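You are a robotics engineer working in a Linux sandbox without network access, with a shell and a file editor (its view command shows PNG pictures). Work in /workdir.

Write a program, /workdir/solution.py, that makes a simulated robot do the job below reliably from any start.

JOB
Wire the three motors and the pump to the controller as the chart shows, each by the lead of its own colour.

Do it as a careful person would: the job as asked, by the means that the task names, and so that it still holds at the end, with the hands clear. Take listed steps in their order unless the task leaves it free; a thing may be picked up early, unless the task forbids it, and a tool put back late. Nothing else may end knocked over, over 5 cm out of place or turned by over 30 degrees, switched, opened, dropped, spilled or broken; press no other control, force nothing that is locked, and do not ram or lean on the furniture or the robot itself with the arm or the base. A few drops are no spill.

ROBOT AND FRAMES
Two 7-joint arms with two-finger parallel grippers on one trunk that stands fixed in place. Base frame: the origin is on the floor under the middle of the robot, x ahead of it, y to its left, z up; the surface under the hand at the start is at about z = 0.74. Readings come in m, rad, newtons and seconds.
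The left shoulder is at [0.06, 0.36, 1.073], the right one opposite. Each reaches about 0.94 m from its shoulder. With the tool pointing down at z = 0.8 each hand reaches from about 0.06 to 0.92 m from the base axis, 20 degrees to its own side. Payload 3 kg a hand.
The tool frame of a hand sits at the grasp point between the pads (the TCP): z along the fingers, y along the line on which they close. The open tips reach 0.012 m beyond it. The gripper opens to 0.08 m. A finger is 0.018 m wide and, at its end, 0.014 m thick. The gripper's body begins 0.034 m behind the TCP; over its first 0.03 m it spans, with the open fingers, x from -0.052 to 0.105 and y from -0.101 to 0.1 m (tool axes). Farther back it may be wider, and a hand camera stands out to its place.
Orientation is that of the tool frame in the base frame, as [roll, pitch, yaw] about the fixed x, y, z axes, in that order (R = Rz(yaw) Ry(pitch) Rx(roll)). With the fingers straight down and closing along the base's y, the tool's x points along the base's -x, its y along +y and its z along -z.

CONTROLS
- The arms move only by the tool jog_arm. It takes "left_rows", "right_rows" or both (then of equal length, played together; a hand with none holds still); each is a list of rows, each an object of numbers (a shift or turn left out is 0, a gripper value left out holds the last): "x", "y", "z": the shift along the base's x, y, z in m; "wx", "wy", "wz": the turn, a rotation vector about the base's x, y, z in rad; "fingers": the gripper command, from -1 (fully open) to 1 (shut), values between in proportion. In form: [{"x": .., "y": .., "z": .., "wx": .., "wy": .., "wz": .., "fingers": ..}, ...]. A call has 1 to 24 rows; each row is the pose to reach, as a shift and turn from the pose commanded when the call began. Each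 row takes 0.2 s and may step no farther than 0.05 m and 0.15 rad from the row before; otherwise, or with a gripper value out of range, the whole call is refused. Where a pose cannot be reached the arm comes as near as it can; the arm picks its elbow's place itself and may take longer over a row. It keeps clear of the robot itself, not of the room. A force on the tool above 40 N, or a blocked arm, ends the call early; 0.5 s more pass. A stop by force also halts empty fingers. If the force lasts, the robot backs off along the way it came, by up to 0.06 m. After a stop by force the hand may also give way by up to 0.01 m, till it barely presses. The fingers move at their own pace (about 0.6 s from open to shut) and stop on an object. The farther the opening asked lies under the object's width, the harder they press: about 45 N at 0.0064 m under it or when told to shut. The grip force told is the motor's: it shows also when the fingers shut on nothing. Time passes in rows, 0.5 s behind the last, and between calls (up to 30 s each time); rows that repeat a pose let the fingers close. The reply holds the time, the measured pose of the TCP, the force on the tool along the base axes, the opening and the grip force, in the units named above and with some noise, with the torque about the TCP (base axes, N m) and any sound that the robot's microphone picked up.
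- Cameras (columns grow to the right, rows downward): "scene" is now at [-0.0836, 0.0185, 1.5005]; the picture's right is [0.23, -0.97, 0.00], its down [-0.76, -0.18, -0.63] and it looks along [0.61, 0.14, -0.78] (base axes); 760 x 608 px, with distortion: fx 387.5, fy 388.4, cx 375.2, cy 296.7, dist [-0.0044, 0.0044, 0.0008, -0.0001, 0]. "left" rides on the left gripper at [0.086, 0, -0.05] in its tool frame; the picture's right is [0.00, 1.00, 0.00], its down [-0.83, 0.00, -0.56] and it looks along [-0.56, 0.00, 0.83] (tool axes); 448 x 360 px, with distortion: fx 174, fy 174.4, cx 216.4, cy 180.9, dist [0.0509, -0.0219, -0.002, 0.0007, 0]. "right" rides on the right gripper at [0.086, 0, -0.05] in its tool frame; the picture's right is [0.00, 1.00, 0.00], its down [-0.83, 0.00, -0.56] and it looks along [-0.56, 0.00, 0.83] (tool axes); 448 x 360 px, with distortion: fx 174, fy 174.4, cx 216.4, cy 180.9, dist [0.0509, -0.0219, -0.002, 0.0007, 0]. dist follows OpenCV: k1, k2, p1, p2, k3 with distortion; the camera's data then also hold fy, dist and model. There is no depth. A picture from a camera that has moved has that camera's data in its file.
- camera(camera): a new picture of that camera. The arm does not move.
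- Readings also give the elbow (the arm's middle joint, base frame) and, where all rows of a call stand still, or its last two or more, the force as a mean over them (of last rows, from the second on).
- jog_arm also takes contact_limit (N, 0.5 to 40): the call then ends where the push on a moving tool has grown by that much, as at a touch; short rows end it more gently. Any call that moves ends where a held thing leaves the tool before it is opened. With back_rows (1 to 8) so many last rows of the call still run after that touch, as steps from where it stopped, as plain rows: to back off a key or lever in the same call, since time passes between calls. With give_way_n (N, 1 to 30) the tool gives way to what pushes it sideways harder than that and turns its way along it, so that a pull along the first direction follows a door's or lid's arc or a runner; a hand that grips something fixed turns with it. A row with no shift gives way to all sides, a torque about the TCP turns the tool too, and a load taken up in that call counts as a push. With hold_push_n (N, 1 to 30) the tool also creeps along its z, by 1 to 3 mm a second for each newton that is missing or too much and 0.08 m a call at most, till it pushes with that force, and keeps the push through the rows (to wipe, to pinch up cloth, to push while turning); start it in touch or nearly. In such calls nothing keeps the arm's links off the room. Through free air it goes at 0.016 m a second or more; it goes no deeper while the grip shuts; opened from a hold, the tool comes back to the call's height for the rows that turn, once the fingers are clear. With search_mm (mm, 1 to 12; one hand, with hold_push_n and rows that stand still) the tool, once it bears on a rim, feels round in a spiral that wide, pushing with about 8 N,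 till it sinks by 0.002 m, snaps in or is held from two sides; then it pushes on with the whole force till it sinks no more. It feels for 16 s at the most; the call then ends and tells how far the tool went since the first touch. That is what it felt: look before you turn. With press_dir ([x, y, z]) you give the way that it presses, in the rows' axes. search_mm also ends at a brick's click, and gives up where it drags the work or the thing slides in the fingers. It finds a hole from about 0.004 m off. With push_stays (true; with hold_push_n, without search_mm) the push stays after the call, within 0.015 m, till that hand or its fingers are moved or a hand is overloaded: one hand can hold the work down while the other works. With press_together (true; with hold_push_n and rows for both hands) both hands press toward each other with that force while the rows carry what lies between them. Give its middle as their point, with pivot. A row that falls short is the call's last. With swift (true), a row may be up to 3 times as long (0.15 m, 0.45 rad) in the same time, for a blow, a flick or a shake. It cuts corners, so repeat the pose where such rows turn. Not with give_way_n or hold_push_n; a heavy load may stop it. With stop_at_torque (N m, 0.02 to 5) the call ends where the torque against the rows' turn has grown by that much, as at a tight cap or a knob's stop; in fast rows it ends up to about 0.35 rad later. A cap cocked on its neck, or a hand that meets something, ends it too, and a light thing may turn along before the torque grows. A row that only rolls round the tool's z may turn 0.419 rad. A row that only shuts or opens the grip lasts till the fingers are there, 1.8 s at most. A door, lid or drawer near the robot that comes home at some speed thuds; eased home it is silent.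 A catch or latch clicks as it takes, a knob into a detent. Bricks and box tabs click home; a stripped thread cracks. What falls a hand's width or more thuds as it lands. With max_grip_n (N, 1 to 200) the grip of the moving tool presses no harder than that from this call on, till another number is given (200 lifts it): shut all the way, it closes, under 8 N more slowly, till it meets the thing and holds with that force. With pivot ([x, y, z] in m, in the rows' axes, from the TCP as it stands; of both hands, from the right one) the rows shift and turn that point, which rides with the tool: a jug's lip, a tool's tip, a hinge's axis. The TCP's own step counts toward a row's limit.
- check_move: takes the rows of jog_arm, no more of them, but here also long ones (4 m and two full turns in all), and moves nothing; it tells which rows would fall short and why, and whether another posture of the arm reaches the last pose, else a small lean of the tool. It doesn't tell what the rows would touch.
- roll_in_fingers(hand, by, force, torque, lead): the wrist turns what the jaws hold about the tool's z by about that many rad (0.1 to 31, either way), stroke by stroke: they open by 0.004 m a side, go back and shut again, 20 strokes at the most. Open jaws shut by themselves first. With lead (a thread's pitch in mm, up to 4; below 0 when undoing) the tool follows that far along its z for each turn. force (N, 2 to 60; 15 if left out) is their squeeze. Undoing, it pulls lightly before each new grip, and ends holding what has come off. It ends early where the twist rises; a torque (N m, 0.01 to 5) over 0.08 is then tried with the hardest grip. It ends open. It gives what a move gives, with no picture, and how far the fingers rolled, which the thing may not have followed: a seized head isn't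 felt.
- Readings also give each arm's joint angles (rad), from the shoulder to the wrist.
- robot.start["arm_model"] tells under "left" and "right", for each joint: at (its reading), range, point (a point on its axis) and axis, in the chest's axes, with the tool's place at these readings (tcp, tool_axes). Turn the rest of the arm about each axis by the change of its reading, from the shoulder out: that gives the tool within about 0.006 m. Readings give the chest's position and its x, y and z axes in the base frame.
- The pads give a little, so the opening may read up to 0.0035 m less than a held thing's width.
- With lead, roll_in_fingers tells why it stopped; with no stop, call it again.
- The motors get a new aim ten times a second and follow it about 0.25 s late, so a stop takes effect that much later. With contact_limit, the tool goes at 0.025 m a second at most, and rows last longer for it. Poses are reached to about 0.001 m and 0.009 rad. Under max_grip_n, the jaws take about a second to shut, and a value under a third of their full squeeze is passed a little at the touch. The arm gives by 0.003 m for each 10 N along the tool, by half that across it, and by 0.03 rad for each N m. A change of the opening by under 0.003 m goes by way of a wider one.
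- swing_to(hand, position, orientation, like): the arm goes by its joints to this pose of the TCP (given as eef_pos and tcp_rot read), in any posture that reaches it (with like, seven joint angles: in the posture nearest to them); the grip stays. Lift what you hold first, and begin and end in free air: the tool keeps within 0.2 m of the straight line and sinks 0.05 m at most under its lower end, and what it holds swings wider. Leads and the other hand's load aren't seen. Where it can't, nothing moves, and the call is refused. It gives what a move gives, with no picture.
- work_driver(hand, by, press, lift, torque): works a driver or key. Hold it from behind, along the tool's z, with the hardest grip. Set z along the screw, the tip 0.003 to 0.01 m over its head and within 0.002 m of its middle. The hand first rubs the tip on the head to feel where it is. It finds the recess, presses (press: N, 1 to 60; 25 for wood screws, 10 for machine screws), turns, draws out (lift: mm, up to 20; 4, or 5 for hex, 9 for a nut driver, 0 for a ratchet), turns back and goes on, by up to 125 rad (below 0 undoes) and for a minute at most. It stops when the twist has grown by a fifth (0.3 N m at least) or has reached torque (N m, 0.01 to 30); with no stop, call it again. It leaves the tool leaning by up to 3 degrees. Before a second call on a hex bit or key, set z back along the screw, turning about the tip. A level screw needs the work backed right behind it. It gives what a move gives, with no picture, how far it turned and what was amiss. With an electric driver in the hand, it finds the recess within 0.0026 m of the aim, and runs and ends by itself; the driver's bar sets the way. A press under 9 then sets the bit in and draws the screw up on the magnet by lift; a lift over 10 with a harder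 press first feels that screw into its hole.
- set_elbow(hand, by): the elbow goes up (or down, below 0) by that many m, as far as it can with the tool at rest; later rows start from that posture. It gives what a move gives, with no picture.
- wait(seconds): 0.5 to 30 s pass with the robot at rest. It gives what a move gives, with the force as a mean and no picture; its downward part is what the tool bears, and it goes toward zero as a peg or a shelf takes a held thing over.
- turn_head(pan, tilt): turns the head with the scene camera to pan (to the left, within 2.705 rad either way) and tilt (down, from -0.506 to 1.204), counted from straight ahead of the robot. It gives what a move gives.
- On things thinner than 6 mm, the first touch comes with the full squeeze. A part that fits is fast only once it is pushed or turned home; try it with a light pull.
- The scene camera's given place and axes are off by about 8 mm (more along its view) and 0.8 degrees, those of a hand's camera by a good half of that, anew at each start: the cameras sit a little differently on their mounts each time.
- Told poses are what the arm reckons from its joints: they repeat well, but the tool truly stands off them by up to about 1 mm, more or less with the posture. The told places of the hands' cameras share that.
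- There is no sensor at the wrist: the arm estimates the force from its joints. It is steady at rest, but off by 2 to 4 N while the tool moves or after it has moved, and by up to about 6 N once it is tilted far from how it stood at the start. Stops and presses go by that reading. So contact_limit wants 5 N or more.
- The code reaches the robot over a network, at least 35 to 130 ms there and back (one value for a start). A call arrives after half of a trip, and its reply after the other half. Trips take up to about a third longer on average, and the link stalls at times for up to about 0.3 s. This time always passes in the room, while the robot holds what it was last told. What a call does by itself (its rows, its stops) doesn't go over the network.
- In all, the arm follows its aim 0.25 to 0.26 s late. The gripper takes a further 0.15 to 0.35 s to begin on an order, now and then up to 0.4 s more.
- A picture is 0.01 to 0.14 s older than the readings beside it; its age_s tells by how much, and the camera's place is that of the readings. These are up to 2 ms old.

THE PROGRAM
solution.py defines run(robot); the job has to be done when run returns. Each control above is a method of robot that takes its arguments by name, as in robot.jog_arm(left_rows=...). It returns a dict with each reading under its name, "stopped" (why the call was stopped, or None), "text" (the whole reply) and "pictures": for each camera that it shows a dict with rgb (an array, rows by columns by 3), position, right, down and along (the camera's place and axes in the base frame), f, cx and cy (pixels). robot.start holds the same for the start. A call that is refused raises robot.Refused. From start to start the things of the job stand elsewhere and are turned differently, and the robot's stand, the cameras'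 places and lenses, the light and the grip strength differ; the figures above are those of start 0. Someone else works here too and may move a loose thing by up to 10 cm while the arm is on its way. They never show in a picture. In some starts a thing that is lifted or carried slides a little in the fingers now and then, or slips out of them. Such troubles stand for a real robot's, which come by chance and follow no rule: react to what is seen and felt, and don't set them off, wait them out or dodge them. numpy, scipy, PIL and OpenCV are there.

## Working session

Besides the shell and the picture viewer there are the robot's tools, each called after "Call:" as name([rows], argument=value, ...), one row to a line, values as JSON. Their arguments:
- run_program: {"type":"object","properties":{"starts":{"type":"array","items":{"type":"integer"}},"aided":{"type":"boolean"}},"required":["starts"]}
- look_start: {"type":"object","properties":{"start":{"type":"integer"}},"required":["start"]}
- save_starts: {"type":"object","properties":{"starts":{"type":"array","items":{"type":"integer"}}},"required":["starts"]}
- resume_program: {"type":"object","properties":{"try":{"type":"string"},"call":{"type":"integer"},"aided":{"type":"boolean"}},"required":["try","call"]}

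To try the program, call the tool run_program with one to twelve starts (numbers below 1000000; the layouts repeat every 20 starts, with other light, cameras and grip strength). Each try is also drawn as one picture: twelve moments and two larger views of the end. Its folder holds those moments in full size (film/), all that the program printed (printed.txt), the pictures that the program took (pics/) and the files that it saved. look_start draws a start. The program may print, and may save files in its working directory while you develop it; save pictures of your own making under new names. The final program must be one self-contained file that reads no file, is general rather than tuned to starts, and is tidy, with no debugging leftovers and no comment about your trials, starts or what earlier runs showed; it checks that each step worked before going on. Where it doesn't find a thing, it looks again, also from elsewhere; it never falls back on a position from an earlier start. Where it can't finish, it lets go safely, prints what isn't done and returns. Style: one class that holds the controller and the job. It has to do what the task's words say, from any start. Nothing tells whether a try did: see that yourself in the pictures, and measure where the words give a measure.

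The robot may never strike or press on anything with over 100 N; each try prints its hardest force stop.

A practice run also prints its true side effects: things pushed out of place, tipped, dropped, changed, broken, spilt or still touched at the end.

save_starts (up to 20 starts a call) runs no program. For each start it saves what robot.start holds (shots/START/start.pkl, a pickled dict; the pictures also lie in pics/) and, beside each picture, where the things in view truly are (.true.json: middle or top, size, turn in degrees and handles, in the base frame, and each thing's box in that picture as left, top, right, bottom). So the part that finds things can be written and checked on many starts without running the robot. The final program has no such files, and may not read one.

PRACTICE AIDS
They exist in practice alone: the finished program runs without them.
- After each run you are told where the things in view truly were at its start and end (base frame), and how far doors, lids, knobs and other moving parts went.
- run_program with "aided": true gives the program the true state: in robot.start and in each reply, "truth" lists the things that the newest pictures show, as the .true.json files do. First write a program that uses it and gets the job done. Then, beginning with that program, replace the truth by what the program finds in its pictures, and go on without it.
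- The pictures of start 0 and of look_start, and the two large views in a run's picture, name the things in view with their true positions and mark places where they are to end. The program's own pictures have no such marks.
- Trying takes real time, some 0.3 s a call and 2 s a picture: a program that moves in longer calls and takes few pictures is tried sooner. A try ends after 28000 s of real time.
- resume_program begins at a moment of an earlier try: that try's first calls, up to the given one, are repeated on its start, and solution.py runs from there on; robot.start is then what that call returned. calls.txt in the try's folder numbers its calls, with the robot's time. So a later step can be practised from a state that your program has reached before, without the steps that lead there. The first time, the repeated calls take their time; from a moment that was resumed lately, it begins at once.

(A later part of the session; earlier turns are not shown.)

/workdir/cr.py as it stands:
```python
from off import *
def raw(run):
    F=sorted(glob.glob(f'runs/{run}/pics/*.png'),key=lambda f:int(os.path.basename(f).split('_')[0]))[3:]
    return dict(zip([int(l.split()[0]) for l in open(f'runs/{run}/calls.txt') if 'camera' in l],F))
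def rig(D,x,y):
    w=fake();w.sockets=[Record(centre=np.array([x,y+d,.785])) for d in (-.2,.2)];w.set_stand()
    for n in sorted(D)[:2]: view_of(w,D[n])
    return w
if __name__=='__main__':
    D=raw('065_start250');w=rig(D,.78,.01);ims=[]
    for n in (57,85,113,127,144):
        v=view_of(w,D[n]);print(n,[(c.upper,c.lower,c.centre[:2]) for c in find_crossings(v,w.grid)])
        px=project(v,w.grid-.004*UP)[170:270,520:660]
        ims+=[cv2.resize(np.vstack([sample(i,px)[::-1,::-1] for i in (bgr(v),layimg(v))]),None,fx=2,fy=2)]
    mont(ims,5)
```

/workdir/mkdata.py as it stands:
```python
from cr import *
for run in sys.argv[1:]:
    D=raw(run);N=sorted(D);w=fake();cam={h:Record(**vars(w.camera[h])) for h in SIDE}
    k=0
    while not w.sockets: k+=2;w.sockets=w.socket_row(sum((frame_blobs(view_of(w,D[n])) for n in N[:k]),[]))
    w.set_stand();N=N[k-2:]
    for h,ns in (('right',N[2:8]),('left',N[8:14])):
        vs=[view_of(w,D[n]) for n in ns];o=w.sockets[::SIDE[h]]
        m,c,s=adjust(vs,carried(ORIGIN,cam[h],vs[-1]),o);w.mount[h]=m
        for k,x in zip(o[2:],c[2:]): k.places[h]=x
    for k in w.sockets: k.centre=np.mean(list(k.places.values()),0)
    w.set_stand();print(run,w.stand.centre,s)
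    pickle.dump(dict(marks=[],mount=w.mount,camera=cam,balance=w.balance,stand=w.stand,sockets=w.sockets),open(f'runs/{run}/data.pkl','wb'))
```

Call:
run_program(starts=[400,401,402,403,404,405,406,407,408,409,410,411])

```text
start 400: the program ran to its end; ended at 746 s after 402 calls; force stops 0; side effects: none; picture: runs/074_start400/film.png
truly, at the start (base frame, m): red lead middle [0.493, 0.387, 0.743]; red plug middle [0.436, 0.263, 0.747], turned 170.0 degrees; red plug middle [0.464, 0.244, 0.748], turned 154.0 degrees; blue lead middle [0.591, -0.154, 0.742]; blue plug middle [0.543, -0.019, 0.747], turned 11.0 degrees; blue plug middle [0.587, -0.011, 0.747], turned 11.0 degrees; yellow lead middle [0.548, 0.271, 0.743]; yellow plug middle [0.61, 0.141, 0.747], turned -148.0 degrees; yellow plug middle [0.645, 0.168, 0.747], turned -145.0 degrees; green lead middle [0.41, 0.005, 0.741]; green plug middle [0.465, 0.137, 0.747], turned -32.0 degrees; green plug middle [0.503, 0.114, 0.747], turned -32.0 degrees
truly, at the end (base frame, m): red lead middle [0.596, 0.254, 0.761]; red plug middle [0.668, 0.128, 0.784], turned -91.0 degrees; red plug middle [0.668, 0.4, 0.785], turned -90.0 degrees; blue lead middle [0.54, 0.176, 0.758]; blue plug middle [0.668, 0.29, 0.785], turned -90.0 degrees; blue plug middle [0.668, 0.056, 0.785], turned -90.0 degrees; yellow lead middle [0.541, 0.049, 0.756]; yellow plug middle [0.668, -0.07, 0.785], turned -90.0 degrees; yellow plug middle [0.668, 0.164, 0.785], turned -90.0 degrees; green lead middle [0.546, -0.04, 0.758]; green plug middle [0.668, 0.092, 0.785], turned -92.0 degrees; green plug middle [0.668, -0.18, 0.785], turned -91.0 degrees

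start 401: the program ran to its end; ended at 648 s after 387 calls; force stops 0; side effects: none; picture: runs/074_start401/film.png
truly, at the start (base frame, m): red lead middle [0.529, 0.239, 0.743]; red plug middle [0.438, 0.119, 0.747], turned 144.0 degrees; red plug middle [0.48, 0.115, 0.747], turned 147.0 degrees; blue lead middle [0.59, -0.251, 0.742]; blue plug middle [0.54, -0.117, 0.747], turned 11.0 degrees; blue plug middle [0.583, -0.108, 0.747], turned 11.0 degrees; yellow lead middle [0.613, 0.182, 0.742]; yellow plug middle [0.607, 0.039, 0.747], turned -176.0 degrees; yellow plug middle [0.65, 0.045, 0.747], turned -171.0 degrees; green lead middle [0.496, -0.109, 0.742]; green plug middle [0.441, 0.023, 0.747], turned 14.0 degrees; green plug middle [0.483, 0.034, 0.747], turned 14.0 degrees
truly, at the end (base frame, m): red lead middle [0.552, 0.167, 0.759]; red plug middle [0.668, 0.027, 0.785], turned -89.0 degrees; red plug middle [0.668, 0.3, 0.785], turned -89.0 degrees; blue lead middle [0.54, 0.075, 0.758]; blue plug middle [0.668, 0.19, 0.785], turned -90.0 degrees; blue plug middle [0.668, -0.044, 0.785], turned -90.0 degrees; yellow lead middle [0.54, -0.055, 0.76]; yellow plug middle [0.668, -0.17, 0.785], turned -90.0 degrees; yellow plug middle [0.668, 0.064, 0.785], turned -90.0 degrees; green lead middle [0.546, -0.143, 0.759]; green plug middle [0.668, -0.008, 0.785], turned -90.0 degrees; green plug middle [0.668, -0.28, 0.785], turned -91.0 degrees

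start 402: the program ran to its end; ended at 659 s after 367 calls; force stops 0; side effects: none; picture: runs/074_start402/film.png
truly, at the start (base frame, m): red lead middle [0.432, 0.356, 0.742]; red plug middle [0.447, 0.214, 0.747], turned -165.0 degrees; red plug middle [0.49, 0.225, 0.747], turned -165.0 degrees; blue lead middle [0.515, -0.139, 0.742]; blue plug middle [0.568, -0.006, 0.747], turned -31.0 degrees; blue plug middle [0.606, -0.029, 0.747], turned -31.0 degrees; yellow lead middle [0.624, 0.32, 0.742]; yellow plug middle [0.561, 0.198, 0.747], turned 149.0 degrees; yellow plug middle [0.598, 0.176, 0.747], turned 149.0 degrees; green lead middle [0.492, -0.051, 0.742]; green plug middle [0.534, 0.086, 0.747], turned -26.0 degrees; green plug middle [0.574, 0.067, 0.747], turned -26.0 degrees
truly, at the end (base frame, m): red lead middle [0.547, 0.215, 0.757]; red plug middle [0.668, 0.078, 0.785], turned -90.0 degrees; red plug middle [0.668, 0.35, 0.785], turned -90.0 degrees; blue lead middle [0.54, 0.126, 0.759]; blue plug middle [0.668, 0.24, 0.785], turned -90.0 degrees; blue plug middle [0.668, 0.006, 0.786], turned -90.0 degrees; yellow lead middle [0.541, -0.012, 0.757]; yellow plug middle [0.668, -0.12, 0.785], turned -90.0 degrees; yellow plug middle [0.668, 0.114, 0.785], turned -89.0 degrees; green lead middle [0.546, -0.093, 0.759]; green plug middle [0.668, 0.042, 0.785], turned -91.0 degrees; green plug middle [0.668, -0.23, 0.785], turned -91.0 degrees

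start 403: the program ran to its end; ended at 830 s after 451 calls; force stops 0; side effects: none; picture: runs/074_start403/film.png
truly, at the start (base frame, m): red lead middle [0.547, 0.168, 0.742]; red plug middle [0.565, 0.026, 0.747], turned -164.0 degrees; red plug middle [0.607, 0.038, 0.747], turned -164.0 degrees; blue lead middle [0.692, -0.201, 0.742]; blue plug middle [0.654, -0.066, 0.747], turned 6.0 degrees; blue plug middle [0.697, -0.055, 0.747], turned 0.0 degrees; yellow lead middle [0.713, 0.227, 0.742]; yellow plug middle [0.684, 0.094, 0.747], turned 164.0 degrees; yellow plug middle [0.726, 0.082, 0.747], turned 164.0 degrees; green lead middle [0.614, -0.223, 0.742]; green plug middle [0.567, -0.084, 0.747], turned 12.0 degrees; green plug middle [0.611, -0.084, 0.747], turned 2.0 degrees
truly, at the end (base frame, m): red lead middle [0.649, 0.113, 0.754]; red plug middle [0.768, -0.022, 0.785], turned -88.0 degrees; red plug middle [0.768, 0.25, 0.785], turned -89.0 degrees; blue lead middle [0.641, 0.02, 0.756]; blue plug middle [0.768, 0.139, 0.785], turned -88.0 degrees; blue plug middle [0.768, -0.094, 0.785], turned -90.0 degrees; yellow lead middle [0.653, -0.091, 0.769]; yellow plug middle [0.768, 0.014, 0.785], turned -90.0 degrees; yellow plug middle [0.768, -0.22, 0.785], turned 90.0 degrees; green lead middle [0.646, -0.194, 0.758]; green plug middle [0.768, -0.058, 0.785], turned -90.0 degrees; green plug middle [0.768, -0.33, 0.785], turned -91.0 degrees

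start 404: the program ran to its end; ended at 726 s after 433 calls; force stops 0; side effects: none; picture: runs/074_start404/film.png
truly, at the start (base frame, m): red lead middle [0.411, 0.21, 0.742]; red plug middle [0.399, 0.067, 0.747], turned -176.0 degrees; red plug middle [0.443, 0.071, 0.747], turned -176.0 degrees; blue lead middle [0.551, -0.102, 0.742]; blue plug middle [0.536, 0.041, 0.747], turned -3.0 degrees; blue plug middle [0.58, 0.038, 0.747], turned -3.0 degrees; yellow lead middle [0.578, 0.304, 0.742]; yellow plug middle [0.514, 0.183, 0.747], turned 148.0 degrees; yellow plug middle [0.552, 0.16, 0.747], turned 148.0 degrees; green lead middle [0.483, -0.168, 0.742]; green plug middle [0.419, -0.04, 0.747], turned 19.0 degrees; green plug middle [0.461, -0.026, 0.747], turned 19.0 degrees
truly, at the end (base frame, m): red lead middle [0.497, 0.212, 0.758]; red plug middle [0.618, 0.078, 0.785], turned -90.0 degrees; red plug middle [0.618, 0.35, 0.785], turned -89.0 degrees; blue lead middle [0.491, 0.122, 0.757]; blue plug middle [0.618, 0.24, 0.785], turned -90.0 degrees; blue plug middle [0.618, 0.006, 0.785], turned -91.0 degrees; yellow lead middle [0.491, -0.016, 0.759]; yellow plug middle [0.618, -0.12, 0.785], turned -90.0 degrees; yellow plug middle [0.618, 0.114, 0.785], turned -90.0 degrees; green lead middle [0.495, -0.092, 0.763]; green plug middle [0.618, 0.042, 0.785], turned -90.0 degrees; green plug middle [0.618, -0.23, 0.785], turned -91.0 degrees

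start 405: the program ran to its end; ended at 616 s after 338 calls; force stops 0; side effects: none; picture: runs/074_start405/film.png
truly, at the start (base frame, m): red lead middle [0.575, 0.36, 0.742]; red plug middle [0.506, 0.235, 0.747], turned 160.0 degrees; red plug middle [0.547, 0.22, 0.747], turned 160.0 degrees; blue lead middle [0.653, -0.221, 0.742]; blue plug middle [0.63, -0.08, 0.747], turned 0.0 degrees; blue plug middle [0.674, -0.08, 0.747], turned 0.0 degrees; yellow lead middle [0.667, 0.263, 0.742]; yellow plug middle [0.636, 0.124, 0.747], turned 176.0 degrees; yellow plug middle [0.68, 0.121, 0.747], turned 176.0 degrees; green lead middle [0.507, -0.222, 0.742]; green plug middle [0.491, -0.08, 0.747], turned -2.0 degrees; green plug middle [0.535, -0.082, 0.747], turned -2.0 degrees
truly, at the end (base frame, m): red lead middle [0.596, 0.214, 0.761]; red plug middle [0.718, 0.078, 0.785], turned -90.0 degrees; red plug middle [0.718, 0.35, 0.786], turned -89.0 degrees; blue lead middle [0.591, 0.124, 0.756]; blue plug middle [0.718, 0.24, 0.785], turned -90.0 degrees; blue plug middle [0.718, 0.006, 0.785], turned -90.0 degrees; yellow lead middle [0.591, -0.004, 0.757]; yellow plug middle [0.718, -0.12, 0.785], turned -90.0 degrees; yellow plug middle [0.718, 0.115, 0.785], turned -91.0 degrees; green lead middle [0.596, -0.094, 0.757]; green plug middle [0.717, 0.041, 0.785], turned -88.0 degrees; green plug middle [0.718, -0.23, 0.785], turned -90.0 degrees

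start 406: the program ran to its end; ended at 678 s after 381 calls; force stops 0; side effects: none; picture: runs/074_start406/film.png
truly, at the start (base frame, m): red lead middle [0.547, 0.169, 0.742]; red plug middle [0.547, 0.026, 0.747], turned -171.0 degrees; red plug middle [0.591, 0.033, 0.747], turned -171.0 degrees; blue lead middle [0.733, -0.224, 0.742]; blue plug middle [0.679, -0.092, 0.747], turned 13.0 degrees; blue plug middle [0.722, -0.081, 0.747], turned 13.0 degrees; yellow lead middle [0.737, 0.311, 0.742]; yellow plug middle [0.69, 0.176, 0.747], turned 170.0 degrees; yellow plug middle [0.733, 0.168, 0.747], turned 170.0 degrees; green lead middle [0.579, -0.172, 0.742]; green plug middle [0.59, -0.029, 0.747], turned -13.0 degrees; green plug middle [0.633, -0.039, 0.747], turned -13.0 degrees
truly, at the end (base frame, m): red lead middle [0.647, 0.164, 0.758]; red plug middle [0.768, 0.028, 0.785], turned -91.0 degrees; red plug middle [0.768, 0.3, 0.785], turned -89.0 degrees; blue lead middle [0.641, 0.074, 0.757]; blue plug middle [0.768, 0.19, 0.785], turned -90.0 degrees; blue plug middle [0.768, -0.044, 0.785], turned -90.0 degrees; yellow lead middle [0.642, -0.054, 0.756]; yellow plug middle [0.768, -0.17, 0.785], turned -90.0 degrees; yellow plug middle [0.768, 0.064, 0.785], turned -89.0 degrees; green lead middle [0.647, -0.142, 0.757]; green plug middle [0.768, -0.008, 0.785], turned -90.0 degrees; green plug middle [0.768, -0.28, 0.785], turned -91.0 degrees

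start 407: the program ran to its end; ended at 657 s after 356 calls; force stops 0; side effects: none; picture: runs/074_start407/film.png
truly, at the start (base frame, m): red lead middle [0.563, 0.371, 0.744]; red plug middle [0.482, 0.251, 0.747], turned 155.0 degrees; red plug middle [0.522, 0.236, 0.748], turned 150.0 degrees; blue lead middle [0.533, -0.137, 0.742]; blue plug middle [0.564, 0.006, 0.747], turned -34.0 degrees; blue plug middle [0.601, -0.018, 0.747], turned -34.0 degrees; yellow lead middle [0.529, 0.237, 0.742]; yellow plug middle [0.547, 0.095, 0.747], turned -164.0 degrees; yellow plug middle [0.589, 0.107, 0.747], turned -164.0 degrees; green lead middle [0.443, -0.223, 0.742]; green plug middle [0.468, -0.082, 0.747], turned -19.0 degrees; green plug middle [0.509, -0.096, 0.747], turned -19.0 degrees; wiring chart middle [0.987, -0.033, 0.873], turned -76.0 degrees
truly, at the end (base frame, m): red lead middle [0.548, 0.212, 0.758]; red plug middle [0.668, 0.078, 0.785], turned -90.0 degrees; red plug middle [0.668, 0.35, 0.785], turned -89.0 degrees; blue lead middle [0.541, 0.114, 0.758]; blue plug middle [0.668, 0.24, 0.785], turned -90.0 degrees; blue plug middle [0.668, 0.006, 0.785], turned -90.0 degrees; yellow lead middle [0.541, 0.001, 0.757]; yellow plug middle [0.668, -0.12, 0.785], turned -90.0 degrees; yellow plug middle [0.668, 0.115, 0.785], turned -91.0 degrees; green lead middle [0.547, -0.097, 0.757]; green plug middle [0.667, 0.041, 0.785], turned -87.0 degrees; green plug middle [0.668, -0.23, 0.785], turned -91.0 degrees

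start 408: the program ran to its end; ended at 697 s after 388 calls; force stops 0; side effects: none; picture: runs/074_start408/film.png
truly, at the start (base frame, m): red lead middle [0.493, 0.288, 0.743]; red plug middle [0.406, 0.175, 0.747], turned 151.0 degrees; red plug middle [0.445, 0.153, 0.747], turned 151.0 degrees; blue lead middle [0.528, -0.069, 0.742]; blue plug middle [0.557, 0.071, 0.747], turned -20.0 degrees; blue plug middle [0.598, 0.055, 0.747], turned -21.0 degrees; yellow lead middle [0.562, 0.362, 0.743]; yellow plug middle [0.557, 0.22, 0.747], turned -177.0 degrees; yellow plug middle [0.6, 0.223, 0.747], turned -173.0 degrees; green lead middle [0.436, -0.159, 0.742]; green plug middle [0.432, -0.016, 0.747], turned -7.0 degrees; green plug middle [0.476, -0.021, 0.747], turned -7.0 degrees
truly, at the end (base frame, m): red lead middle [0.566, 0.268, 0.76]; red plug middle [0.618, 0.128, 0.785], turned 90.0 degrees; red plug middle [0.617, 0.4, 0.786], turned -89.0 degrees; blue lead middle [0.49, 0.175, 0.76]; blue plug middle [0.618, 0.29, 0.785], turned -90.0 degrees; blue plug middle [0.618, 0.056, 0.785], turned -90.0 degrees; yellow lead middle [0.491, 0.049, 0.757]; yellow plug middle [0.618, -0.07, 0.785], turned -90.0 degrees; yellow plug middle [0.618, 0.164, 0.785], turned -90.0 degrees; green lead middle [0.499, -0.037, 0.755]; green plug middle [0.617, 0.093, 0.785], turned -92.0 degrees; green plug middle [0.618, -0.18, 0.785], turned -91.0 degrees

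start 409: the program ran to its end; ended at 678 s after 381 calls; force stops 0; side effects: none; picture: runs/074_start409/film.png
truly, at the start (base frame, m): red lead middle [0.464, 0.285, 0.742]; red plug middle [0.461, 0.142, 0.747], turned -173.0 degrees; red plug middle [0.505, 0.148, 0.747], turned -173.0 degrees; blue lead middle [0.647, -0.168, 0.742]; blue plug middle [0.598, -0.044, 0.747], turned 30.0 degrees; blue plug middle [0.636, -0.023, 0.747], turned 30.0 degrees; yellow lead middle [0.609, 0.305, 0.742]; yellow plug middle [0.576, 0.166, 0.747], turned 175.0 degrees; yellow plug middle [0.62, 0.162, 0.747], turned 175.0 degrees; green lead middle [0.564, -0.082, 0.742]; green plug middle [0.538, 0.04, 0.747], turned 32.0 degrees; green plug middle [0.575, 0.063, 0.747], turned 31.0 degrees
truly, at the end (base frame, m): red lead middle [0.546, 0.214, 0.76]; red plug middle [0.668, 0.078, 0.785], turned -91.0 degrees; red plug middle [0.668, 0.35, 0.785], turned -89.0 degrees; blue lead middle [0.542, 0.137, 0.759]; blue plug middle [0.668, 0.24, 0.785], turned -90.0 degrees; blue plug middle [0.668, 0.006, 0.785], turned -90.0 degrees; yellow lead middle [0.54, -0.002, 0.757]; yellow plug middle [0.668, -0.12, 0.785], turned -90.0 degrees; yellow plug middle [0.668, 0.114, 0.785], turned -90.0 degrees; green lead middle [0.549, -0.079, 0.759]; green plug middle [0.668, 0.042, 0.785], turned -90.0 degrees; green plug middle [0.668, -0.23, 0.785], turned -90.0 degrees

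start 410: the program ran to its end; ended at 843 s after 461 calls; force stops 0; side effects: none; picture: runs/074_start410/film.png
truly, at the start (base frame, m): red lead middle [0.64, 0.197, 0.743]; red plug middle [0.555, 0.077, 0.747], turned 151.0 degrees; red plug middle [0.597, 0.065, 0.747], turned 155.0 degrees; blue lead middle [0.741, -0.228, 0.742]; blue plug middle [0.684, -0.107, 0.747], turned 32.0 degrees; blue plug middle [0.721, -0.083, 0.747], turned 32.0 degrees; yellow lead middle [0.698, 0.137, 0.743]; yellow plug middle [0.662, 0.0, 0.747], turned 173.0 degrees; yellow plug middle [0.705, -0.007, 0.747], turned 173.0 degrees; green lead middle [0.601, -0.214, 0.742]; green plug middle [0.581, -0.073, 0.747], turned -1.0 degrees; green plug middle [0.625, -0.073, 0.747], turned -1.0 degrees
truly, at the end (base frame, m): red lead middle [0.648, 0.151, 0.765]; red plug middle [0.768, 0.3, 0.785], turned 91.0 degrees; red plug middle [0.768, 0.028, 0.785], turned -90.0 degrees; blue lead middle [0.642, 0.084, 0.758]; blue plug middle [0.768, 0.19, 0.785], turned -90.0 degrees; blue plug middle [0.768, -0.044, 0.785], turned -90.0 degrees; yellow lead middle [0.641, -0.054, 0.755]; yellow plug middle [0.768, -0.17, 0.785], turned -90.0 degrees; yellow plug middle [0.768, 0.064, 0.784], turned -89.0 degrees; green lead middle [0.647, -0.142, 0.758]; green plug middle [0.768, -0.007, 0.785], turned -92.0 degrees; green plug middle [0.768, -0.28, 0.785], turned -90.0 degrees

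start 411: the program ran to its end; ended at 589 s after 343 calls; force stops 0; side effects: none; picture: runs/074_start411/film.png
truly, at the start (base frame, m): red lead middle [0.368, 0.267, 0.742]; red plug middle [0.36, 0.124, 0.747], turned -174.0 degrees; red plug middle [0.404, 0.129, 0.747], turned -174.0 degrees; blue lead middle [0.419, -0.137, 0.742]; blue plug middle [0.457, 0.001, 0.747], turned -24.0 degrees; blue plug middle [0.497, -0.017, 0.747], turned -24.0 degrees; yellow lead middle [0.432, 0.352, 0.742]; yellow plug middle [0.474, 0.215, 0.747], turned -154.0 degrees; yellow plug middle [0.513, 0.234, 0.747], turned -154.0 degrees; green lead middle [0.471, -0.07, 0.747]; green plug middle [0.451, 0.069, 0.747], turned -4.0 degrees; green plug middle [0.495, 0.065, 0.747], turned -4.0 degrees
truly, at the end (base frame, m): red lead middle [0.447, 0.262, 0.758]; red plug middle [0.567, 0.127, 0.785], turned -88.0 degrees; red plug middle [0.568, 0.4, 0.785], turned -89.0 degrees; blue lead middle [0.44, 0.171, 0.76]; blue plug middle [0.568, 0.29, 0.785], turned -89.0 degrees; blue plug middle [0.568, 0.056, 0.785], turned -90.0 degrees; yellow lead middle [0.439, 0.048, 0.758]; yellow plug middle [0.568, -0.07, 0.785], turned -90.0 degrees; yellow plug middle [0.567, 0.164, 0.783], turned -90.0 degrees; green lead middle [0.472, -0.08, 0.774]; green plug middle [0.568, 0.092, 0.785], turned 89.0 degrees; green plug middle [0.568, -0.18, 0.785], turned -90.0 degrees
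```

View /workdir/runs/074_start411/film.png

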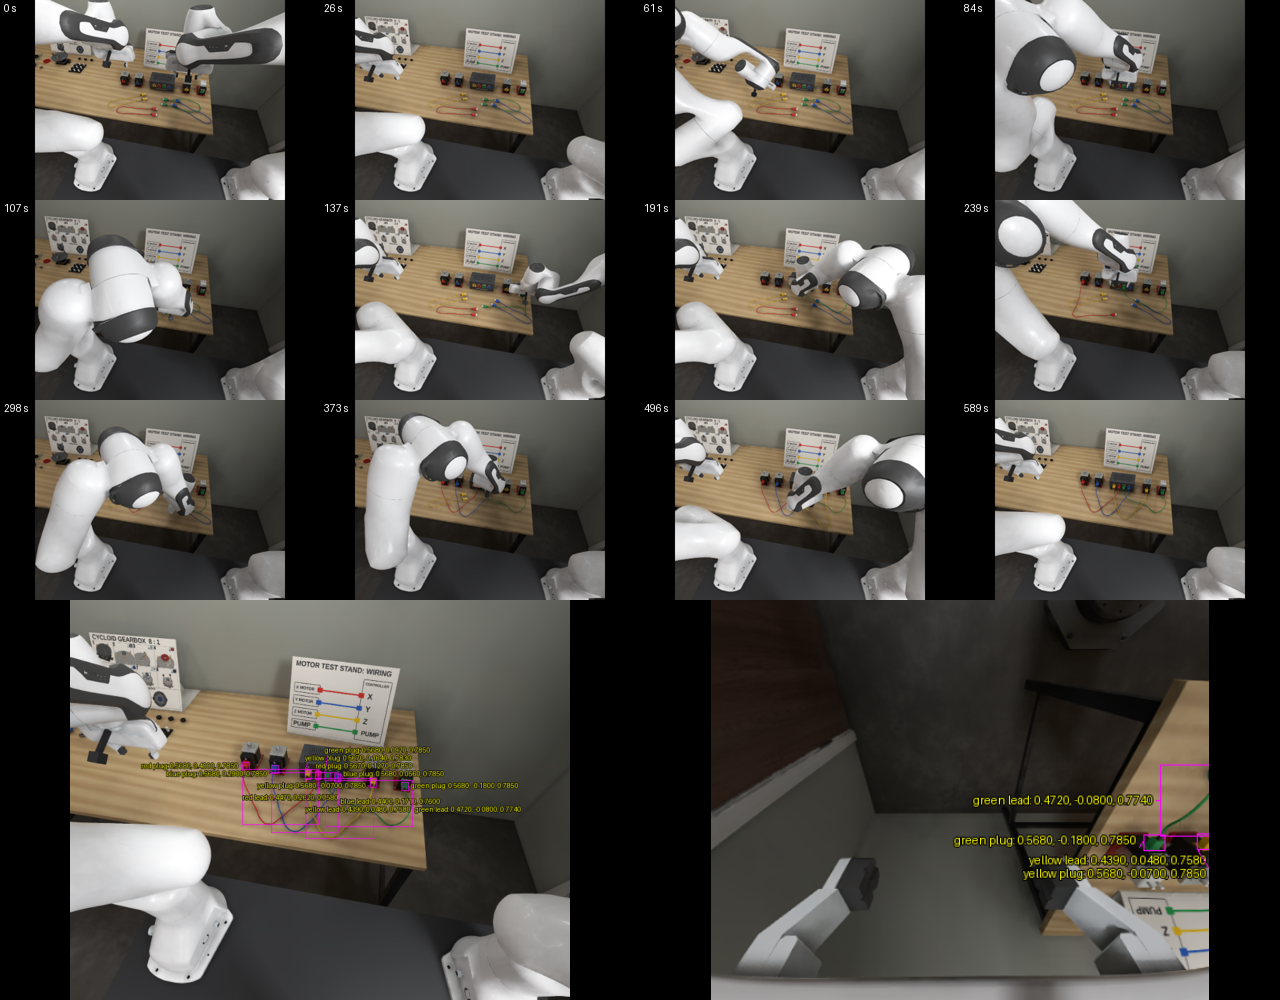

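Call:
run_program(starts=[412,413,414,415,416,417,418,419,420,428,435,439])

```text
start 412: the program ran to its end; ended at 686 s after 376 calls; force stops 0; side effects: none; picture: runs/075_start412/film.png
truly, at the start (base frame, m): red lead middle [0.317, 0.286, 0.742]; red plug middle [0.369, 0.153, 0.747], turned -150.0 degrees; red plug middle [0.407, 0.175, 0.747], turned -150.0 degrees; blue lead middle [0.412, -0.198, 0.742]; blue plug middle [0.459, -0.063, 0.747], turned -28.0 degrees; blue plug middle [0.498, -0.084, 0.747], turned -28.0 degrees; yellow lead middle [0.445, 0.206, 0.742]; yellow plug middle [0.438, 0.063, 0.747], turned -174.0 degrees; yellow plug middle [0.482, 0.068, 0.747], turned -174.0 degrees; green lead middle [0.384, -0.124, 0.743]; green plug middle [0.416, -0.002, 0.747], turned 3.0 degrees; green plug middle [0.46, 0.001, 0.747], turned 3.0 degrees
truly, at the end (base frame, m): red lead middle [0.445, 0.164, 0.762]; red plug middle [0.568, 0.028, 0.786], turned -90.0 degrees; red plug middle [0.568, 0.3, 0.785], turned -89.0 degrees; blue lead middle [0.44, 0.077, 0.759]; blue plug middle [0.568, 0.19, 0.785], turned -90.0 degrees; blue plug middle [0.568, -0.044, 0.785], turned -90.0 degrees; yellow lead middle [0.44, -0.053, 0.759]; yellow plug middle [0.568, -0.17, 0.785], turned -90.0 degrees; yellow plug middle [0.568, 0.064, 0.785], turned -89.0 degrees; green lead middle [0.447, -0.125, 0.758]; green plug middle [0.568, -0.008, 0.785], turned -90.0 degrees; green plug middle [0.568, -0.28, 0.785], turned -91.0 degrees; nylon roller middle [0.665, 0.73, 0.756], turned -90.0 degrees; nylon roller middle [0.665, 0.77, 0.756], turned -90.0 degrees

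start 413: the program ran to its end; ended at 626 s after 360 calls; force stops 0; side effects: none; picture: runs/075_start413/film.png
truly, at the start (base frame, m): red lead middle [0.457, 0.27, 0.742]; red plug middle [0.447, 0.127, 0.747], turned -175.0 degrees; red plug middle [0.49, 0.131, 0.747], turned -175.0 degrees; blue lead middle [0.603, -0.155, 0.742]; blue plug middle [0.545, -0.031, 0.747], turned 28.0 degrees; blue plug middle [0.584, -0.01, 0.747], turned 28.0 degrees; yellow lead middle [0.544, 0.205, 0.742]; yellow plug middle [0.501, 0.065, 0.747], turned -172.0 degrees; yellow plug middle [0.545, 0.071, 0.747], turned -172.0 degrees; green lead middle [0.404, -0.161, 0.74]; green plug middle [0.444, -0.024, 0.747], turned -25.0 degrees; green plug middle [0.484, -0.043, 0.747], turned -25.0 degrees
truly, at the end (base frame, m): red lead middle [0.547, 0.214, 0.758]; red plug middle [0.668, 0.077, 0.785], turned -88.0 degrees; red plug middle [0.668, 0.35, 0.785], turned -90.0 degrees; blue lead middle [0.541, 0.134, 0.757]; blue plug middle [0.668, 0.24, 0.785], turned -90.0 degrees; blue plug middle [0.667, 0.007, 0.785], turned -93.0 degrees; yellow lead middle [0.541, 0.005, 0.758]; yellow plug middle [0.668, -0.12, 0.785], turned -90.0 degrees; yellow plug middle [0.668, 0.114, 0.786], turned -90.0 degrees; green lead middle [0.546, -0.095, 0.757]; green plug middle [0.668, 0.042, 0.786], turned -89.0 degrees; green plug middle [0.668, -0.23, 0.785], turned -91.0 degrees

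start 414: the program ran to its end; ended at 829 s after 470 calls; force stops 0; side effects: none; picture: runs/075_start414/film.png
truly, at the start (base frame, m): red lead middle [0.543, 0.232, 0.742]; red plug middle [0.532, 0.09, 0.747], turned -175.0 degrees; red plug middle [0.576, 0.093, 0.747], turned -175.0 degrees; blue lead middle [0.656, -0.308, 0.742]; blue plug middle [0.645, -0.165, 0.747], turned -4.0 degrees; blue plug middle [0.689, -0.168, 0.747], turned -4.0 degrees; yellow lead middle [0.618, 0.136, 0.742]; yellow plug middle [0.563, 0.002, 0.747], turned 173.0 degrees; yellow plug middle [0.607, -0.003, 0.747], turned 173.0 degrees; green lead middle [0.515, -0.334, 0.742]; green plug middle [0.514, -0.191, 0.747], turned -9.0 degrees; green plug middle [0.558, -0.197, 0.747], turned -9.0 degrees
truly, at the end (base frame, m): red lead middle [0.596, 0.114, 0.759]; red plug middle [0.718, -0.022, 0.785], turned -90.0 degrees; red plug middle [0.718, 0.25, 0.785], turned -89.0 degrees; blue lead middle [0.591, 0.026, 0.757]; blue plug middle [0.718, 0.14, 0.785], turned -90.0 degrees; blue plug middle [0.718, -0.094, 0.785], turned -90.0 degrees; yellow lead middle [0.592, -0.094, 0.757]; yellow plug middle [0.718, -0.22, 0.785], turned -90.0 degrees; yellow plug middle [0.718, 0.014, 0.785], turned -89.0 degrees; green lead middle [0.597, -0.193, 0.757]; green plug middle [0.718, -0.057, 0.785], turned -92.0 degrees; green plug middle [0.718, -0.33, 0.785], turned -90.0 degrees

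start 415: the program ran to its end; ended at 780 s after 430 calls; force stops 0; side effects: none; picture: runs/075_start415/film.png
truly, at the start (base frame, m): red lead middle [0.5, 0.264, 0.743]; red plug middle [0.472, 0.129, 0.747], turned -173.0 degrees; red plug middle [0.519, 0.118, 0.747], turned 178.0 degrees; blue lead middle [0.566, -0.084, 0.742]; blue plug middle [0.596, 0.057, 0.747], turned -15.0 degrees; blue plug middle [0.635, 0.038, 0.747], turned -18.0 degrees; yellow lead middle [0.466, 0.324, 0.744]; yellow plug middle [0.537, 0.205, 0.749], turned -139.0 degrees; yellow plug middle [0.574, 0.223, 0.747], turned -144.0 degrees; green lead middle [0.501, -0.153, 0.743]; green plug middle [0.491, -0.01, 0.747], turned 1.0 degrees; green plug middle [0.513, -0.013, 0.747], turned 2.0 degrees
truly, at the end (base frame, m): red lead middle [0.603, 0.297, 0.764]; red plug middle [0.668, 0.128, 0.786], turned 90.0 degrees; red plug middle [0.668, 0.4, 0.785], turned -90.0 degrees; blue lead middle [0.541, 0.175, 0.757]; blue plug middle [0.668, 0.29, 0.785], turned -90.0 degrees; blue plug middle [0.668, 0.056, 0.785], turned -90.0 degrees; yellow lead middle [0.541, 0.046, 0.757]; yellow plug middle [0.668, -0.07, 0.785], turned -90.0 degrees; yellow plug middle [0.668, 0.164, 0.785], turned -89.0 degrees; green lead middle [0.547, -0.042, 0.756]; green plug middle [0.667, 0.093, 0.783], turned -93.0 degrees; green plug middle [0.668, -0.18, 0.785], turned -91.0 degrees

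start 416: the program ran to its end; ended at 744 s after 406 calls; force stops 0; side effects: none; picture: runs/075_start416/film.png
truly, at the start (base frame, m): red lead middle [0.473, 0.138, 0.742]; red plug middle [0.513, 0.001, 0.747], turned -155.0 degrees; red plug middle [0.553, 0.02, 0.747], turned -155.0 degrees; blue lead middle [0.609, -0.249, 0.742]; blue plug middle [0.644, -0.11, 0.747], turned -23.0 degrees; blue plug middle [0.684, -0.127, 0.747], turned -23.0 degrees; yellow lead middle [0.677, 0.211, 0.742]; yellow plug middle [0.642, 0.072, 0.747], turned 175.0 degrees; yellow plug middle [0.686, 0.068, 0.747], turned 175.0 degrees; green lead middle [0.481, -0.304, 0.742]; green plug middle [0.527, -0.168, 0.747], turned -28.0 degrees; green plug middle [0.566, -0.189, 0.747], turned -28.0 degrees
truly, at the end (base frame, m): red lead middle [0.599, 0.112, 0.755]; red plug middle [0.718, -0.023, 0.785], turned -88.0 degrees; red plug middle [0.718, 0.25, 0.785], turned -89.0 degrees; blue lead middle [0.591, 0.023, 0.756]; blue plug middle [0.718, 0.14, 0.785], turned -90.0 degrees; blue plug middle [0.718, -0.094, 0.785], turned -92.0 degrees; yellow lead middle [0.59, -0.105, 0.759]; yellow plug middle [0.718, -0.22, 0.785], turned -90.0 degrees; yellow plug middle [0.718, 0.014, 0.785], turned -90.0 degrees; green lead middle [0.597, -0.195, 0.757]; green plug middle [0.718, -0.058, 0.785], turned -90.0 degrees; green plug middle [0.718, -0.33, 0.785], turned -90.0 degrees

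start 417: the program ran to its end; ended at 689 s after 366 calls; force stops 0; side effects: none; picture: runs/075_start417/film.png
truly, at the start (base frame, m): red lead middle [0.312, 0.215, 0.742]; red plug middle [0.347, 0.076, 0.747], turned -157.0 degrees; red plug middle [0.387, 0.093, 0.747], turned -157.0 degrees; blue lead middle [0.43, -0.265, 0.742]; blue plug middle [0.455, -0.124, 0.747], turned -19.0 degrees; blue plug middle [0.496, -0.138, 0.747], turned -19.0 degrees; yellow lead middle [0.515, 0.121, 0.742]; yellow plug middle [0.461, -0.005, 0.747], turned 154.0 degrees; yellow plug middle [0.5, -0.024, 0.747], turned 154.0 degrees; green lead middle [0.394, -0.152, 0.742]; green plug middle [0.368, -0.021, 0.747], turned 19.0 degrees; green plug middle [0.409, -0.007, 0.747], turned 19.0 degrees; wiring chart middle [0.821, -0.093, 0.873], turned -91.0 degrees
truly, at the end (base frame, m): red lead middle [0.447, 0.115, 0.757]; red plug middle [0.568, -0.022, 0.785], turned -90.0 degrees; red plug middle [0.568, 0.25, 0.785], turned -89.0 degrees; blue lead middle [0.44, 0.027, 0.758]; blue plug middle [0.568, 0.14, 0.785], turned -90.0 degrees; blue plug middle [0.568, -0.094, 0.785], turned -90.0 degrees; yellow lead middle [0.441, -0.111, 0.757]; yellow plug middle [0.568, -0.22, 0.785], turned -90.0 degrees; yellow plug middle [0.567, 0.014, 0.785], turned -91.0 degrees; green lead middle [0.447, -0.184, 0.758]; green plug middle [0.567, -0.057, 0.785], turned -92.0 degrees; green plug middle [0.568, -0.33, 0.785], turned -91.0 degrees; nylon roller middle [0.665, 0.68, 0.756], turned -90.0 degrees; nylon roller middle [0.665, 0.72, 0.756], turned -90.0 degrees

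start 418: the program ran to its end; ended at 693 s after 384 calls; force stops 0; side effects: none; picture: runs/075_start418/film.png
truly, at the start (base frame, m): red lead middle [0.503, 0.119, 0.742]; red plug middle [0.513, -0.023, 0.747], turned -167.0 degrees; red plug middle [0.556, -0.013, 0.747], turned -167.0 degrees; blue lead middle [0.663, -0.311, 0.742]; blue plug middle [0.604, -0.188, 0.747], turned 29.0 degrees; blue plug middle [0.642, -0.167, 0.747], turned 29.0 degrees; yellow lead middle [0.696, 0.082, 0.742]; yellow plug middle [0.643, -0.041, 0.747], turned 149.0 degrees; yellow plug middle [0.681, -0.064, 0.747], turned 149.0 degrees; green lead middle [0.506, -0.316, 0.742]; green plug middle [0.495, -0.174, 0.747], turned -4.0 degrees; green plug middle [0.539, -0.177, 0.747], turned -4.0 degrees
truly, at the end (base frame, m): red lead middle [0.597, 0.067, 0.759]; red plug middle [0.718, -0.072, 0.785], turned -91.0 degrees; red plug middle [0.718, 0.2, 0.785], turned -89.0 degrees; blue lead middle [0.593, -0.013, 0.757]; blue plug middle [0.718, 0.09, 0.785], turned -90.0 degrees; blue plug middle [0.718, -0.144, 0.785], turned -91.0 degrees; yellow lead middle [0.591, -0.167, 0.762]; yellow plug middle [0.718, -0.27, 0.785], turned -90.0 degrees; yellow plug middle [0.718, -0.036, 0.785], turned -90.0 degrees; green lead middle [0.596, -0.244, 0.76]; green plug middle [0.718, -0.108, 0.786], turned -90.0 degrees; green plug middle [0.718, -0.38, 0.785], turned -91.0 degrees

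start 419: the program ran to its end; ended at 854 s after 477 calls; force stops 0; side effects: none; picture: runs/075_start419/film.png
truly, at the start (base frame, m): red lead middle [0.522, 0.223, 0.742]; red plug middle [0.454, 0.097, 0.747], turned 160.0 degrees; red plug middle [0.496, 0.082, 0.747], turned 160.0 degrees; blue lead middle [0.624, -0.187, 0.742]; blue plug middle [0.57, -0.061, 0.747], turned 27.0 degrees; blue plug middle [0.609, -0.041, 0.747], turned 27.0 degrees; yellow lead middle [0.661, 0.158, 0.769]; yellow plug middle [0.586, 0.044, 0.747], turned 160.0 degrees; yellow plug middle [0.628, 0.029, 0.747], turned 160.0 degrees; green lead middle [0.415, -0.124, 0.742]; green plug middle [0.439, 0.017, 0.747], turned -19.0 degrees; green plug middle [0.481, 0.003, 0.747], turned -19.0 degrees
truly, at the end (base frame, m): red lead middle [0.546, 0.164, 0.759]; red plug middle [0.668, 0.028, 0.785], turned -91.0 degrees; red plug middle [0.668, 0.3, 0.785], turned -89.0 degrees; blue lead middle [0.544, 0.086, 0.759]; blue plug middle [0.668, 0.19, 0.785], turned -90.0 degrees; blue plug middle [0.668, -0.044, 0.785], turned -90.0 degrees; yellow lead middle [0.548, -0.044, 0.757]; yellow plug middle [0.668, -0.17, 0.785], turned -90.0 degrees; yellow plug middle [0.668, 0.064, 0.784], turned -90.0 degrees; green lead middle [0.545, -0.144, 0.762]; green plug middle [0.668, -0.008, 0.785], turned -90.0 degrees; green plug middle [0.668, -0.28, 0.785], turned -90.0 degrees

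start 420: the program ran to its end; ended at 686 s after 380 calls; force stops 0; side effects: none; picture: runs/075_start420/film.png
truly, at the start (base frame, m): red lead middle [0.493, 0.387, 0.743]; red plug middle [0.436, 0.263, 0.747], turned 170.0 degrees; red plug middle [0.464, 0.244, 0.748], turned 154.0 degrees; blue lead middle [0.591, -0.154, 0.742]; blue plug middle [0.543, -0.019, 0.747], turned 11.0 degrees; blue plug middle [0.587, -0.011, 0.747], turned 11.0 degrees; yellow lead middle [0.548, 0.271, 0.743]; yellow plug middle [0.61, 0.141, 0.747], turned -148.0 degrees; yellow plug middle [0.645, 0.168, 0.747], turned -145.0 degrees; green lead middle [0.41, 0.005, 0.741]; green plug middle [0.465, 0.137, 0.747], turned -32.0 degrees; green plug middle [0.503, 0.114, 0.747], turned -32.0 degrees
truly, at the end (base frame, m): red lead middle [0.598, 0.253, 0.76]; red plug middle [0.668, 0.128, 0.786], turned -90.0 degrees; red plug middle [0.668, 0.4, 0.785], turned -89.0 degrees; blue lead middle [0.541, 0.175, 0.758]; blue plug middle [0.668, 0.29, 0.785], turned -90.0 degrees; blue plug middle [0.668, 0.056, 0.786], turned -90.0 degrees; yellow lead middle [0.541, 0.049, 0.755]; yellow plug middle [0.668, -0.07, 0.785], turned -90.0 degrees; yellow plug middle [0.668, 0.164, 0.785], turned -90.0 degrees; green lead middle [0.546, -0.041, 0.758]; green plug middle [0.668, 0.093, 0.785], turned -93.0 degrees; green plug middle [0.668, -0.18, 0.785], turned -91.0 degrees

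start 428: the program ran to its end; ended at 1032 s after 594 calls; force stops 0; side effects: none; picture: runs/075_start428/film.png
truly, at the start (base frame, m): red lead middle [0.493, 0.288, 0.743]; red plug middle [0.406, 0.175, 0.747], turned 151.0 degrees; red plug middle [0.445, 0.153, 0.747], turned 151.0 degrees; blue lead middle [0.528, -0.069, 0.742]; blue plug middle [0.557, 0.071, 0.747], turned -20.0 degrees; blue plug middle [0.598, 0.055, 0.747], turned -21.0 degrees; yellow lead middle [0.562, 0.362, 0.743]; yellow plug middle [0.557, 0.22, 0.747], turned -177.0 degrees; yellow plug middle [0.6, 0.223, 0.747], turned -173.0 degrees; green lead middle [0.436, -0.159, 0.742]; green plug middle [0.432, -0.016, 0.747], turned -7.0 degrees; green plug middle [0.476, -0.021, 0.747], turned -7.0 degrees
truly, at the end (base frame, m): red lead middle [0.495, 0.258, 0.767]; red plug middle [0.618, 0.4, 0.785], turned 90.0 degrees; red plug middle [0.618, 0.129, 0.785], turned -92.0 degrees; blue lead middle [0.49, 0.174, 0.761]; blue plug middle [0.618, 0.29, 0.785], turned -90.0 degrees; blue plug middle [0.618, 0.056, 0.785], turned -90.0 degrees; yellow lead middle [0.491, 0.046, 0.755]; yellow plug middle [0.618, -0.07, 0.785], turned -90.0 degrees; yellow plug middle [0.617, 0.163, 0.784], turned -87.0 degrees; green lead middle [0.496, -0.042, 0.759]; green plug middle [0.617, 0.092, 0.786], turned -90.0 degrees; green plug middle [0.618, -0.179, 0.785], turned -92.0 degrees

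start 435: the program ran to its end; ended at 636 s after 357 calls; force stops 0; side effects: none; picture: runs/075_start435/film.png
truly, at the start (base frame, m): red lead middle [0.5, 0.264, 0.743]; red plug middle [0.472, 0.129, 0.747], turned -173.0 degrees; red plug middle [0.519, 0.118, 0.747], turned 178.0 degrees; blue lead middle [0.566, -0.084, 0.742]; blue plug middle [0.596, 0.057, 0.747], turned -15.0 degrees; blue plug middle [0.635, 0.038, 0.747], turned -18.0 degrees; yellow lead middle [0.466, 0.324, 0.744]; yellow plug middle [0.537, 0.205, 0.749], turned -139.0 degrees; yellow plug middle [0.574, 0.223, 0.747], turned -144.0 degrees; green lead middle [0.501, -0.153, 0.743]; green plug middle [0.491, -0.01, 0.747], turned 1.0 degrees; green plug middle [0.513, -0.013, 0.747], turned 2.0 degrees
truly, at the end (base frame, m): red lead middle [0.547, 0.263, 0.756]; red plug middle [0.668, 0.128, 0.785], turned -89.0 degrees; red plug middle [0.668, 0.4, 0.785], turned -90.0 degrees; blue lead middle [0.54, 0.176, 0.759]; blue plug middle [0.668, 0.29, 0.785], turned -90.0 degrees; blue plug middle [0.668, 0.056, 0.785], turned -90.0 degrees; yellow lead middle [0.541, 0.049, 0.758]; yellow plug middle [0.668, -0.07, 0.785], turned -91.0 degrees; yellow plug middle [0.668, 0.164, 0.785], turned -90.0 degrees; green lead middle [0.546, -0.044, 0.757]; green plug middle [0.667, 0.092, 0.783], turned -89.0 degrees; green plug middle [0.668, -0.18, 0.785], turned -91.0 degrees

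start 439: the program ran to its end; ended at 1635 s after 1110 calls; force stops 0; side effects: ts green lead a on the floor; ts green lead b on the floor; picture: runs/075_start439/film.png
truly, at the start (base frame, m): red lead middle [0.522, 0.223, 0.742]; red plug middle [0.454, 0.097, 0.747], turned 160.0 degrees; red plug middle [0.496, 0.082, 0.747], turned 160.0 degrees; blue lead middle [0.624, -0.187, 0.742]; blue plug middle [0.57, -0.061, 0.747], turned 27.0 degrees; blue plug middle [0.609, -0.041, 0.747], turned 27.0 degrees; yellow lead middle [0.661, 0.158, 0.769]; yellow plug middle [0.586, 0.044, 0.747], turned 160.0 degrees; yellow plug middle [0.628, 0.029, 0.747], turned 160.0 degrees; green lead middle [0.415, -0.124, 0.742]; green plug middle [0.439, 0.017, 0.747], turned -19.0 degrees; green plug middle [0.481, 0.003, 0.747], turned -19.0 degrees
truly, at the end (base frame, m): red lead middle [0.547, 0.163, 0.765]; red plug middle [0.668, 0.028, 0.785], turned -90.0 degrees; red plug middle [0.667, 0.299, 0.786], turned -87.0 degrees; blue lead middle [0.542, 0.083, 0.759]; blue plug middle [0.667, 0.19, 0.784], turned -89.0 degrees; blue plug middle [0.668, -0.044, 0.786], turned -90.0 degrees; yellow lead middle [0.556, -0.063, 0.777]; yellow plug middle [0.668, -0.17, 0.785], turned 90.0 degrees; yellow plug middle [0.668, 0.064, 0.785], turned 90.0 degrees; green lead middle [0.389, 0.001, 0.004]; green plug middle [0.43, 0.159, 0.007], turned 176.0 degrees; green plug middle [0.342, 0.121, 0.008], turned 172.0 degrees
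Not done: a green socket has no plug in it.
Not done: a green socket has no plug in it.
```

```bash
cd /workdir && cat rv.py | head -40; cat ov.py | head -30; python3 mkdata.py 075_start439 2>&1 | tail -3; ls runs/075_start439/pics | grep png | wc -l; ls runs/075_start439/film; cat sv.py | head -30
```

```text
# raw pictures by file number: rv.py scale run:lo:hi
import sys,glob,os,cv2,numpy as np,json
sc=float(sys.argv[1]);ims=[]
for a in sys.argv[2:]:
    run,lo,hi=a.split(':')
    F=sorted(glob.glob(f'runs/{run}/pics/*.png'),key=lambda f:int(os.path.basename(f).split('_')[0]))[3:]
    cams=[l.split()[:2] for l in open(f'runs/{run}/calls.txt') if 'camera' in l]
    for f,c in zip(F,cams):
        n=int(c[0])
        if int(lo)<=n<=int(hi):
            im=cv2.imread(f)[::-1,::-1].astype(float);im=np.uint8(np.clip(im*140/np.percentile(im[...,2],70),0,255))
            im=cv2.resize(im,None,fx=sc,fy=sc,interpolation=cv2.INTER_AREA)
            j=json.load(open(f[:-4]+'.json'))
            cv2.putText(im,'#%d %ss %s %s'%(n,c[1][:-2],os.path.basename(f).split('_')[1][0],np.round(j['position'],2)),(3,14),0,.42,(255,0,255),1);ims.append(im)
k=int(1400/ims[0].shape[1])
while len(ims)%k: ims.append(ims[0]*0)
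cv2.imwrite('v/z.png',np.vstack([np.hstack(ims[i:i+k]) for i in range(0,len(ims),k)]))
# top-down montage of the survey views of a run:  ov.py run [first last]
from off import *
import re
def load_run(run):
    D=pickle.load(open(f'runs/{run}/data.pkl','rb'));w=fake();w.mount=D['mount'];w.balance=D['balance'];w.stand=D['stand'];w.sockets=D['sockets'];w.set_stand()
    cams=[int(l.split()[0]) for l in open(f'runs/{run}/calls.txt') if 'camera' in l]
    first=int(open(f'runs/{run}/calls.txt').readline().split()[0])
    F=sorted(glob.glob(f'runs/{run}/pics/*.png'),key=lambda f:int(os.path.basename(f).split('_')[0]))
    n=len(open(f'runs/{run}/calls.txt').readlines())+first-1-int(re.search(r'#(\d+) end',open(f'runs/{run}/printed.txt').read())[1])
    return w,D,dict(zip([c-n for c in cams if c>n][::-1],F[::-1]))
if __name__=='__main__':
  ims=[]
  for arg in sys.argv[1:]:
    run,*rng=arg.split(':');lo,hi=(list(map(int,rng))+[0,9999][len(rng):])
    w,D,F=load_run(run);res=.002
    G=in_world(w.stand,np.stack(np.meshgrid(np.arange(.07,-.32,-res),np.arange(.40,-.40,-res),[.004],indexing='ij'),-1)[:,:,0])
    for m in D['marks']:
        n=min(k for k in F if k>m)
        if not lo<=n<=hi: continue
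        v=view_of(w,F[n]);im=sample(bgr(v,.62/np.median(v.rgb[...,0])),project(v,G));cv2.putText(im,run[9:]+' #'+str(n),(3,185),0,.45,(255,0,255),1);ims.append(im)
  mont(ims,3);print(len(ims))
075_start439 [0.6789 0.0093 0.7405] [0, 2, 4, 4, 6, 6, 5, 2]
255
00_0s.png
01_49s.png
02_92s.png
03_166s.png
04_261s.png
05_409s.png
06_559s.png
07_776s.png
08_961s.png
09_1182s.png
10_1383s.png
11_1635s.png
# top-down survey views of a run without log
from cr import *
run=sys.argv[1];D=raw(run);d=pickle.load(open(f'runs/{run}/data.pkl','rb'));w=fake();w.mount=d['mount'];w.balance=d['balance'];w.sockets=d['sockets'];w.set_stand();ims=[];res=.003
G=in_world(w.stand,np.stack(np.meshgrid(np.arange(.07,-.32,-res),np.arange(.42,-.40,-res),[.004],indexing='ij'),-1)[:,:,0])
for n in sorted(D):
    p=in_frame(w.stand,np.array(json.load(open(D[n][:-4]+'.json'))['position']))
    if abs(p[1])<.03 and p[2]>.235 and abs(p[0]+.185)<.02:
        v=view_of(w,D[n]);im=sample(bgr(v,.62/np.median(v.rgb[...,0])),project(v,G));cv2.putText(im,' #'+str(n),(3,122),0,.45,(255,0,255),1);ims.append(im)
mont(ims,5);print(len(ims))
```

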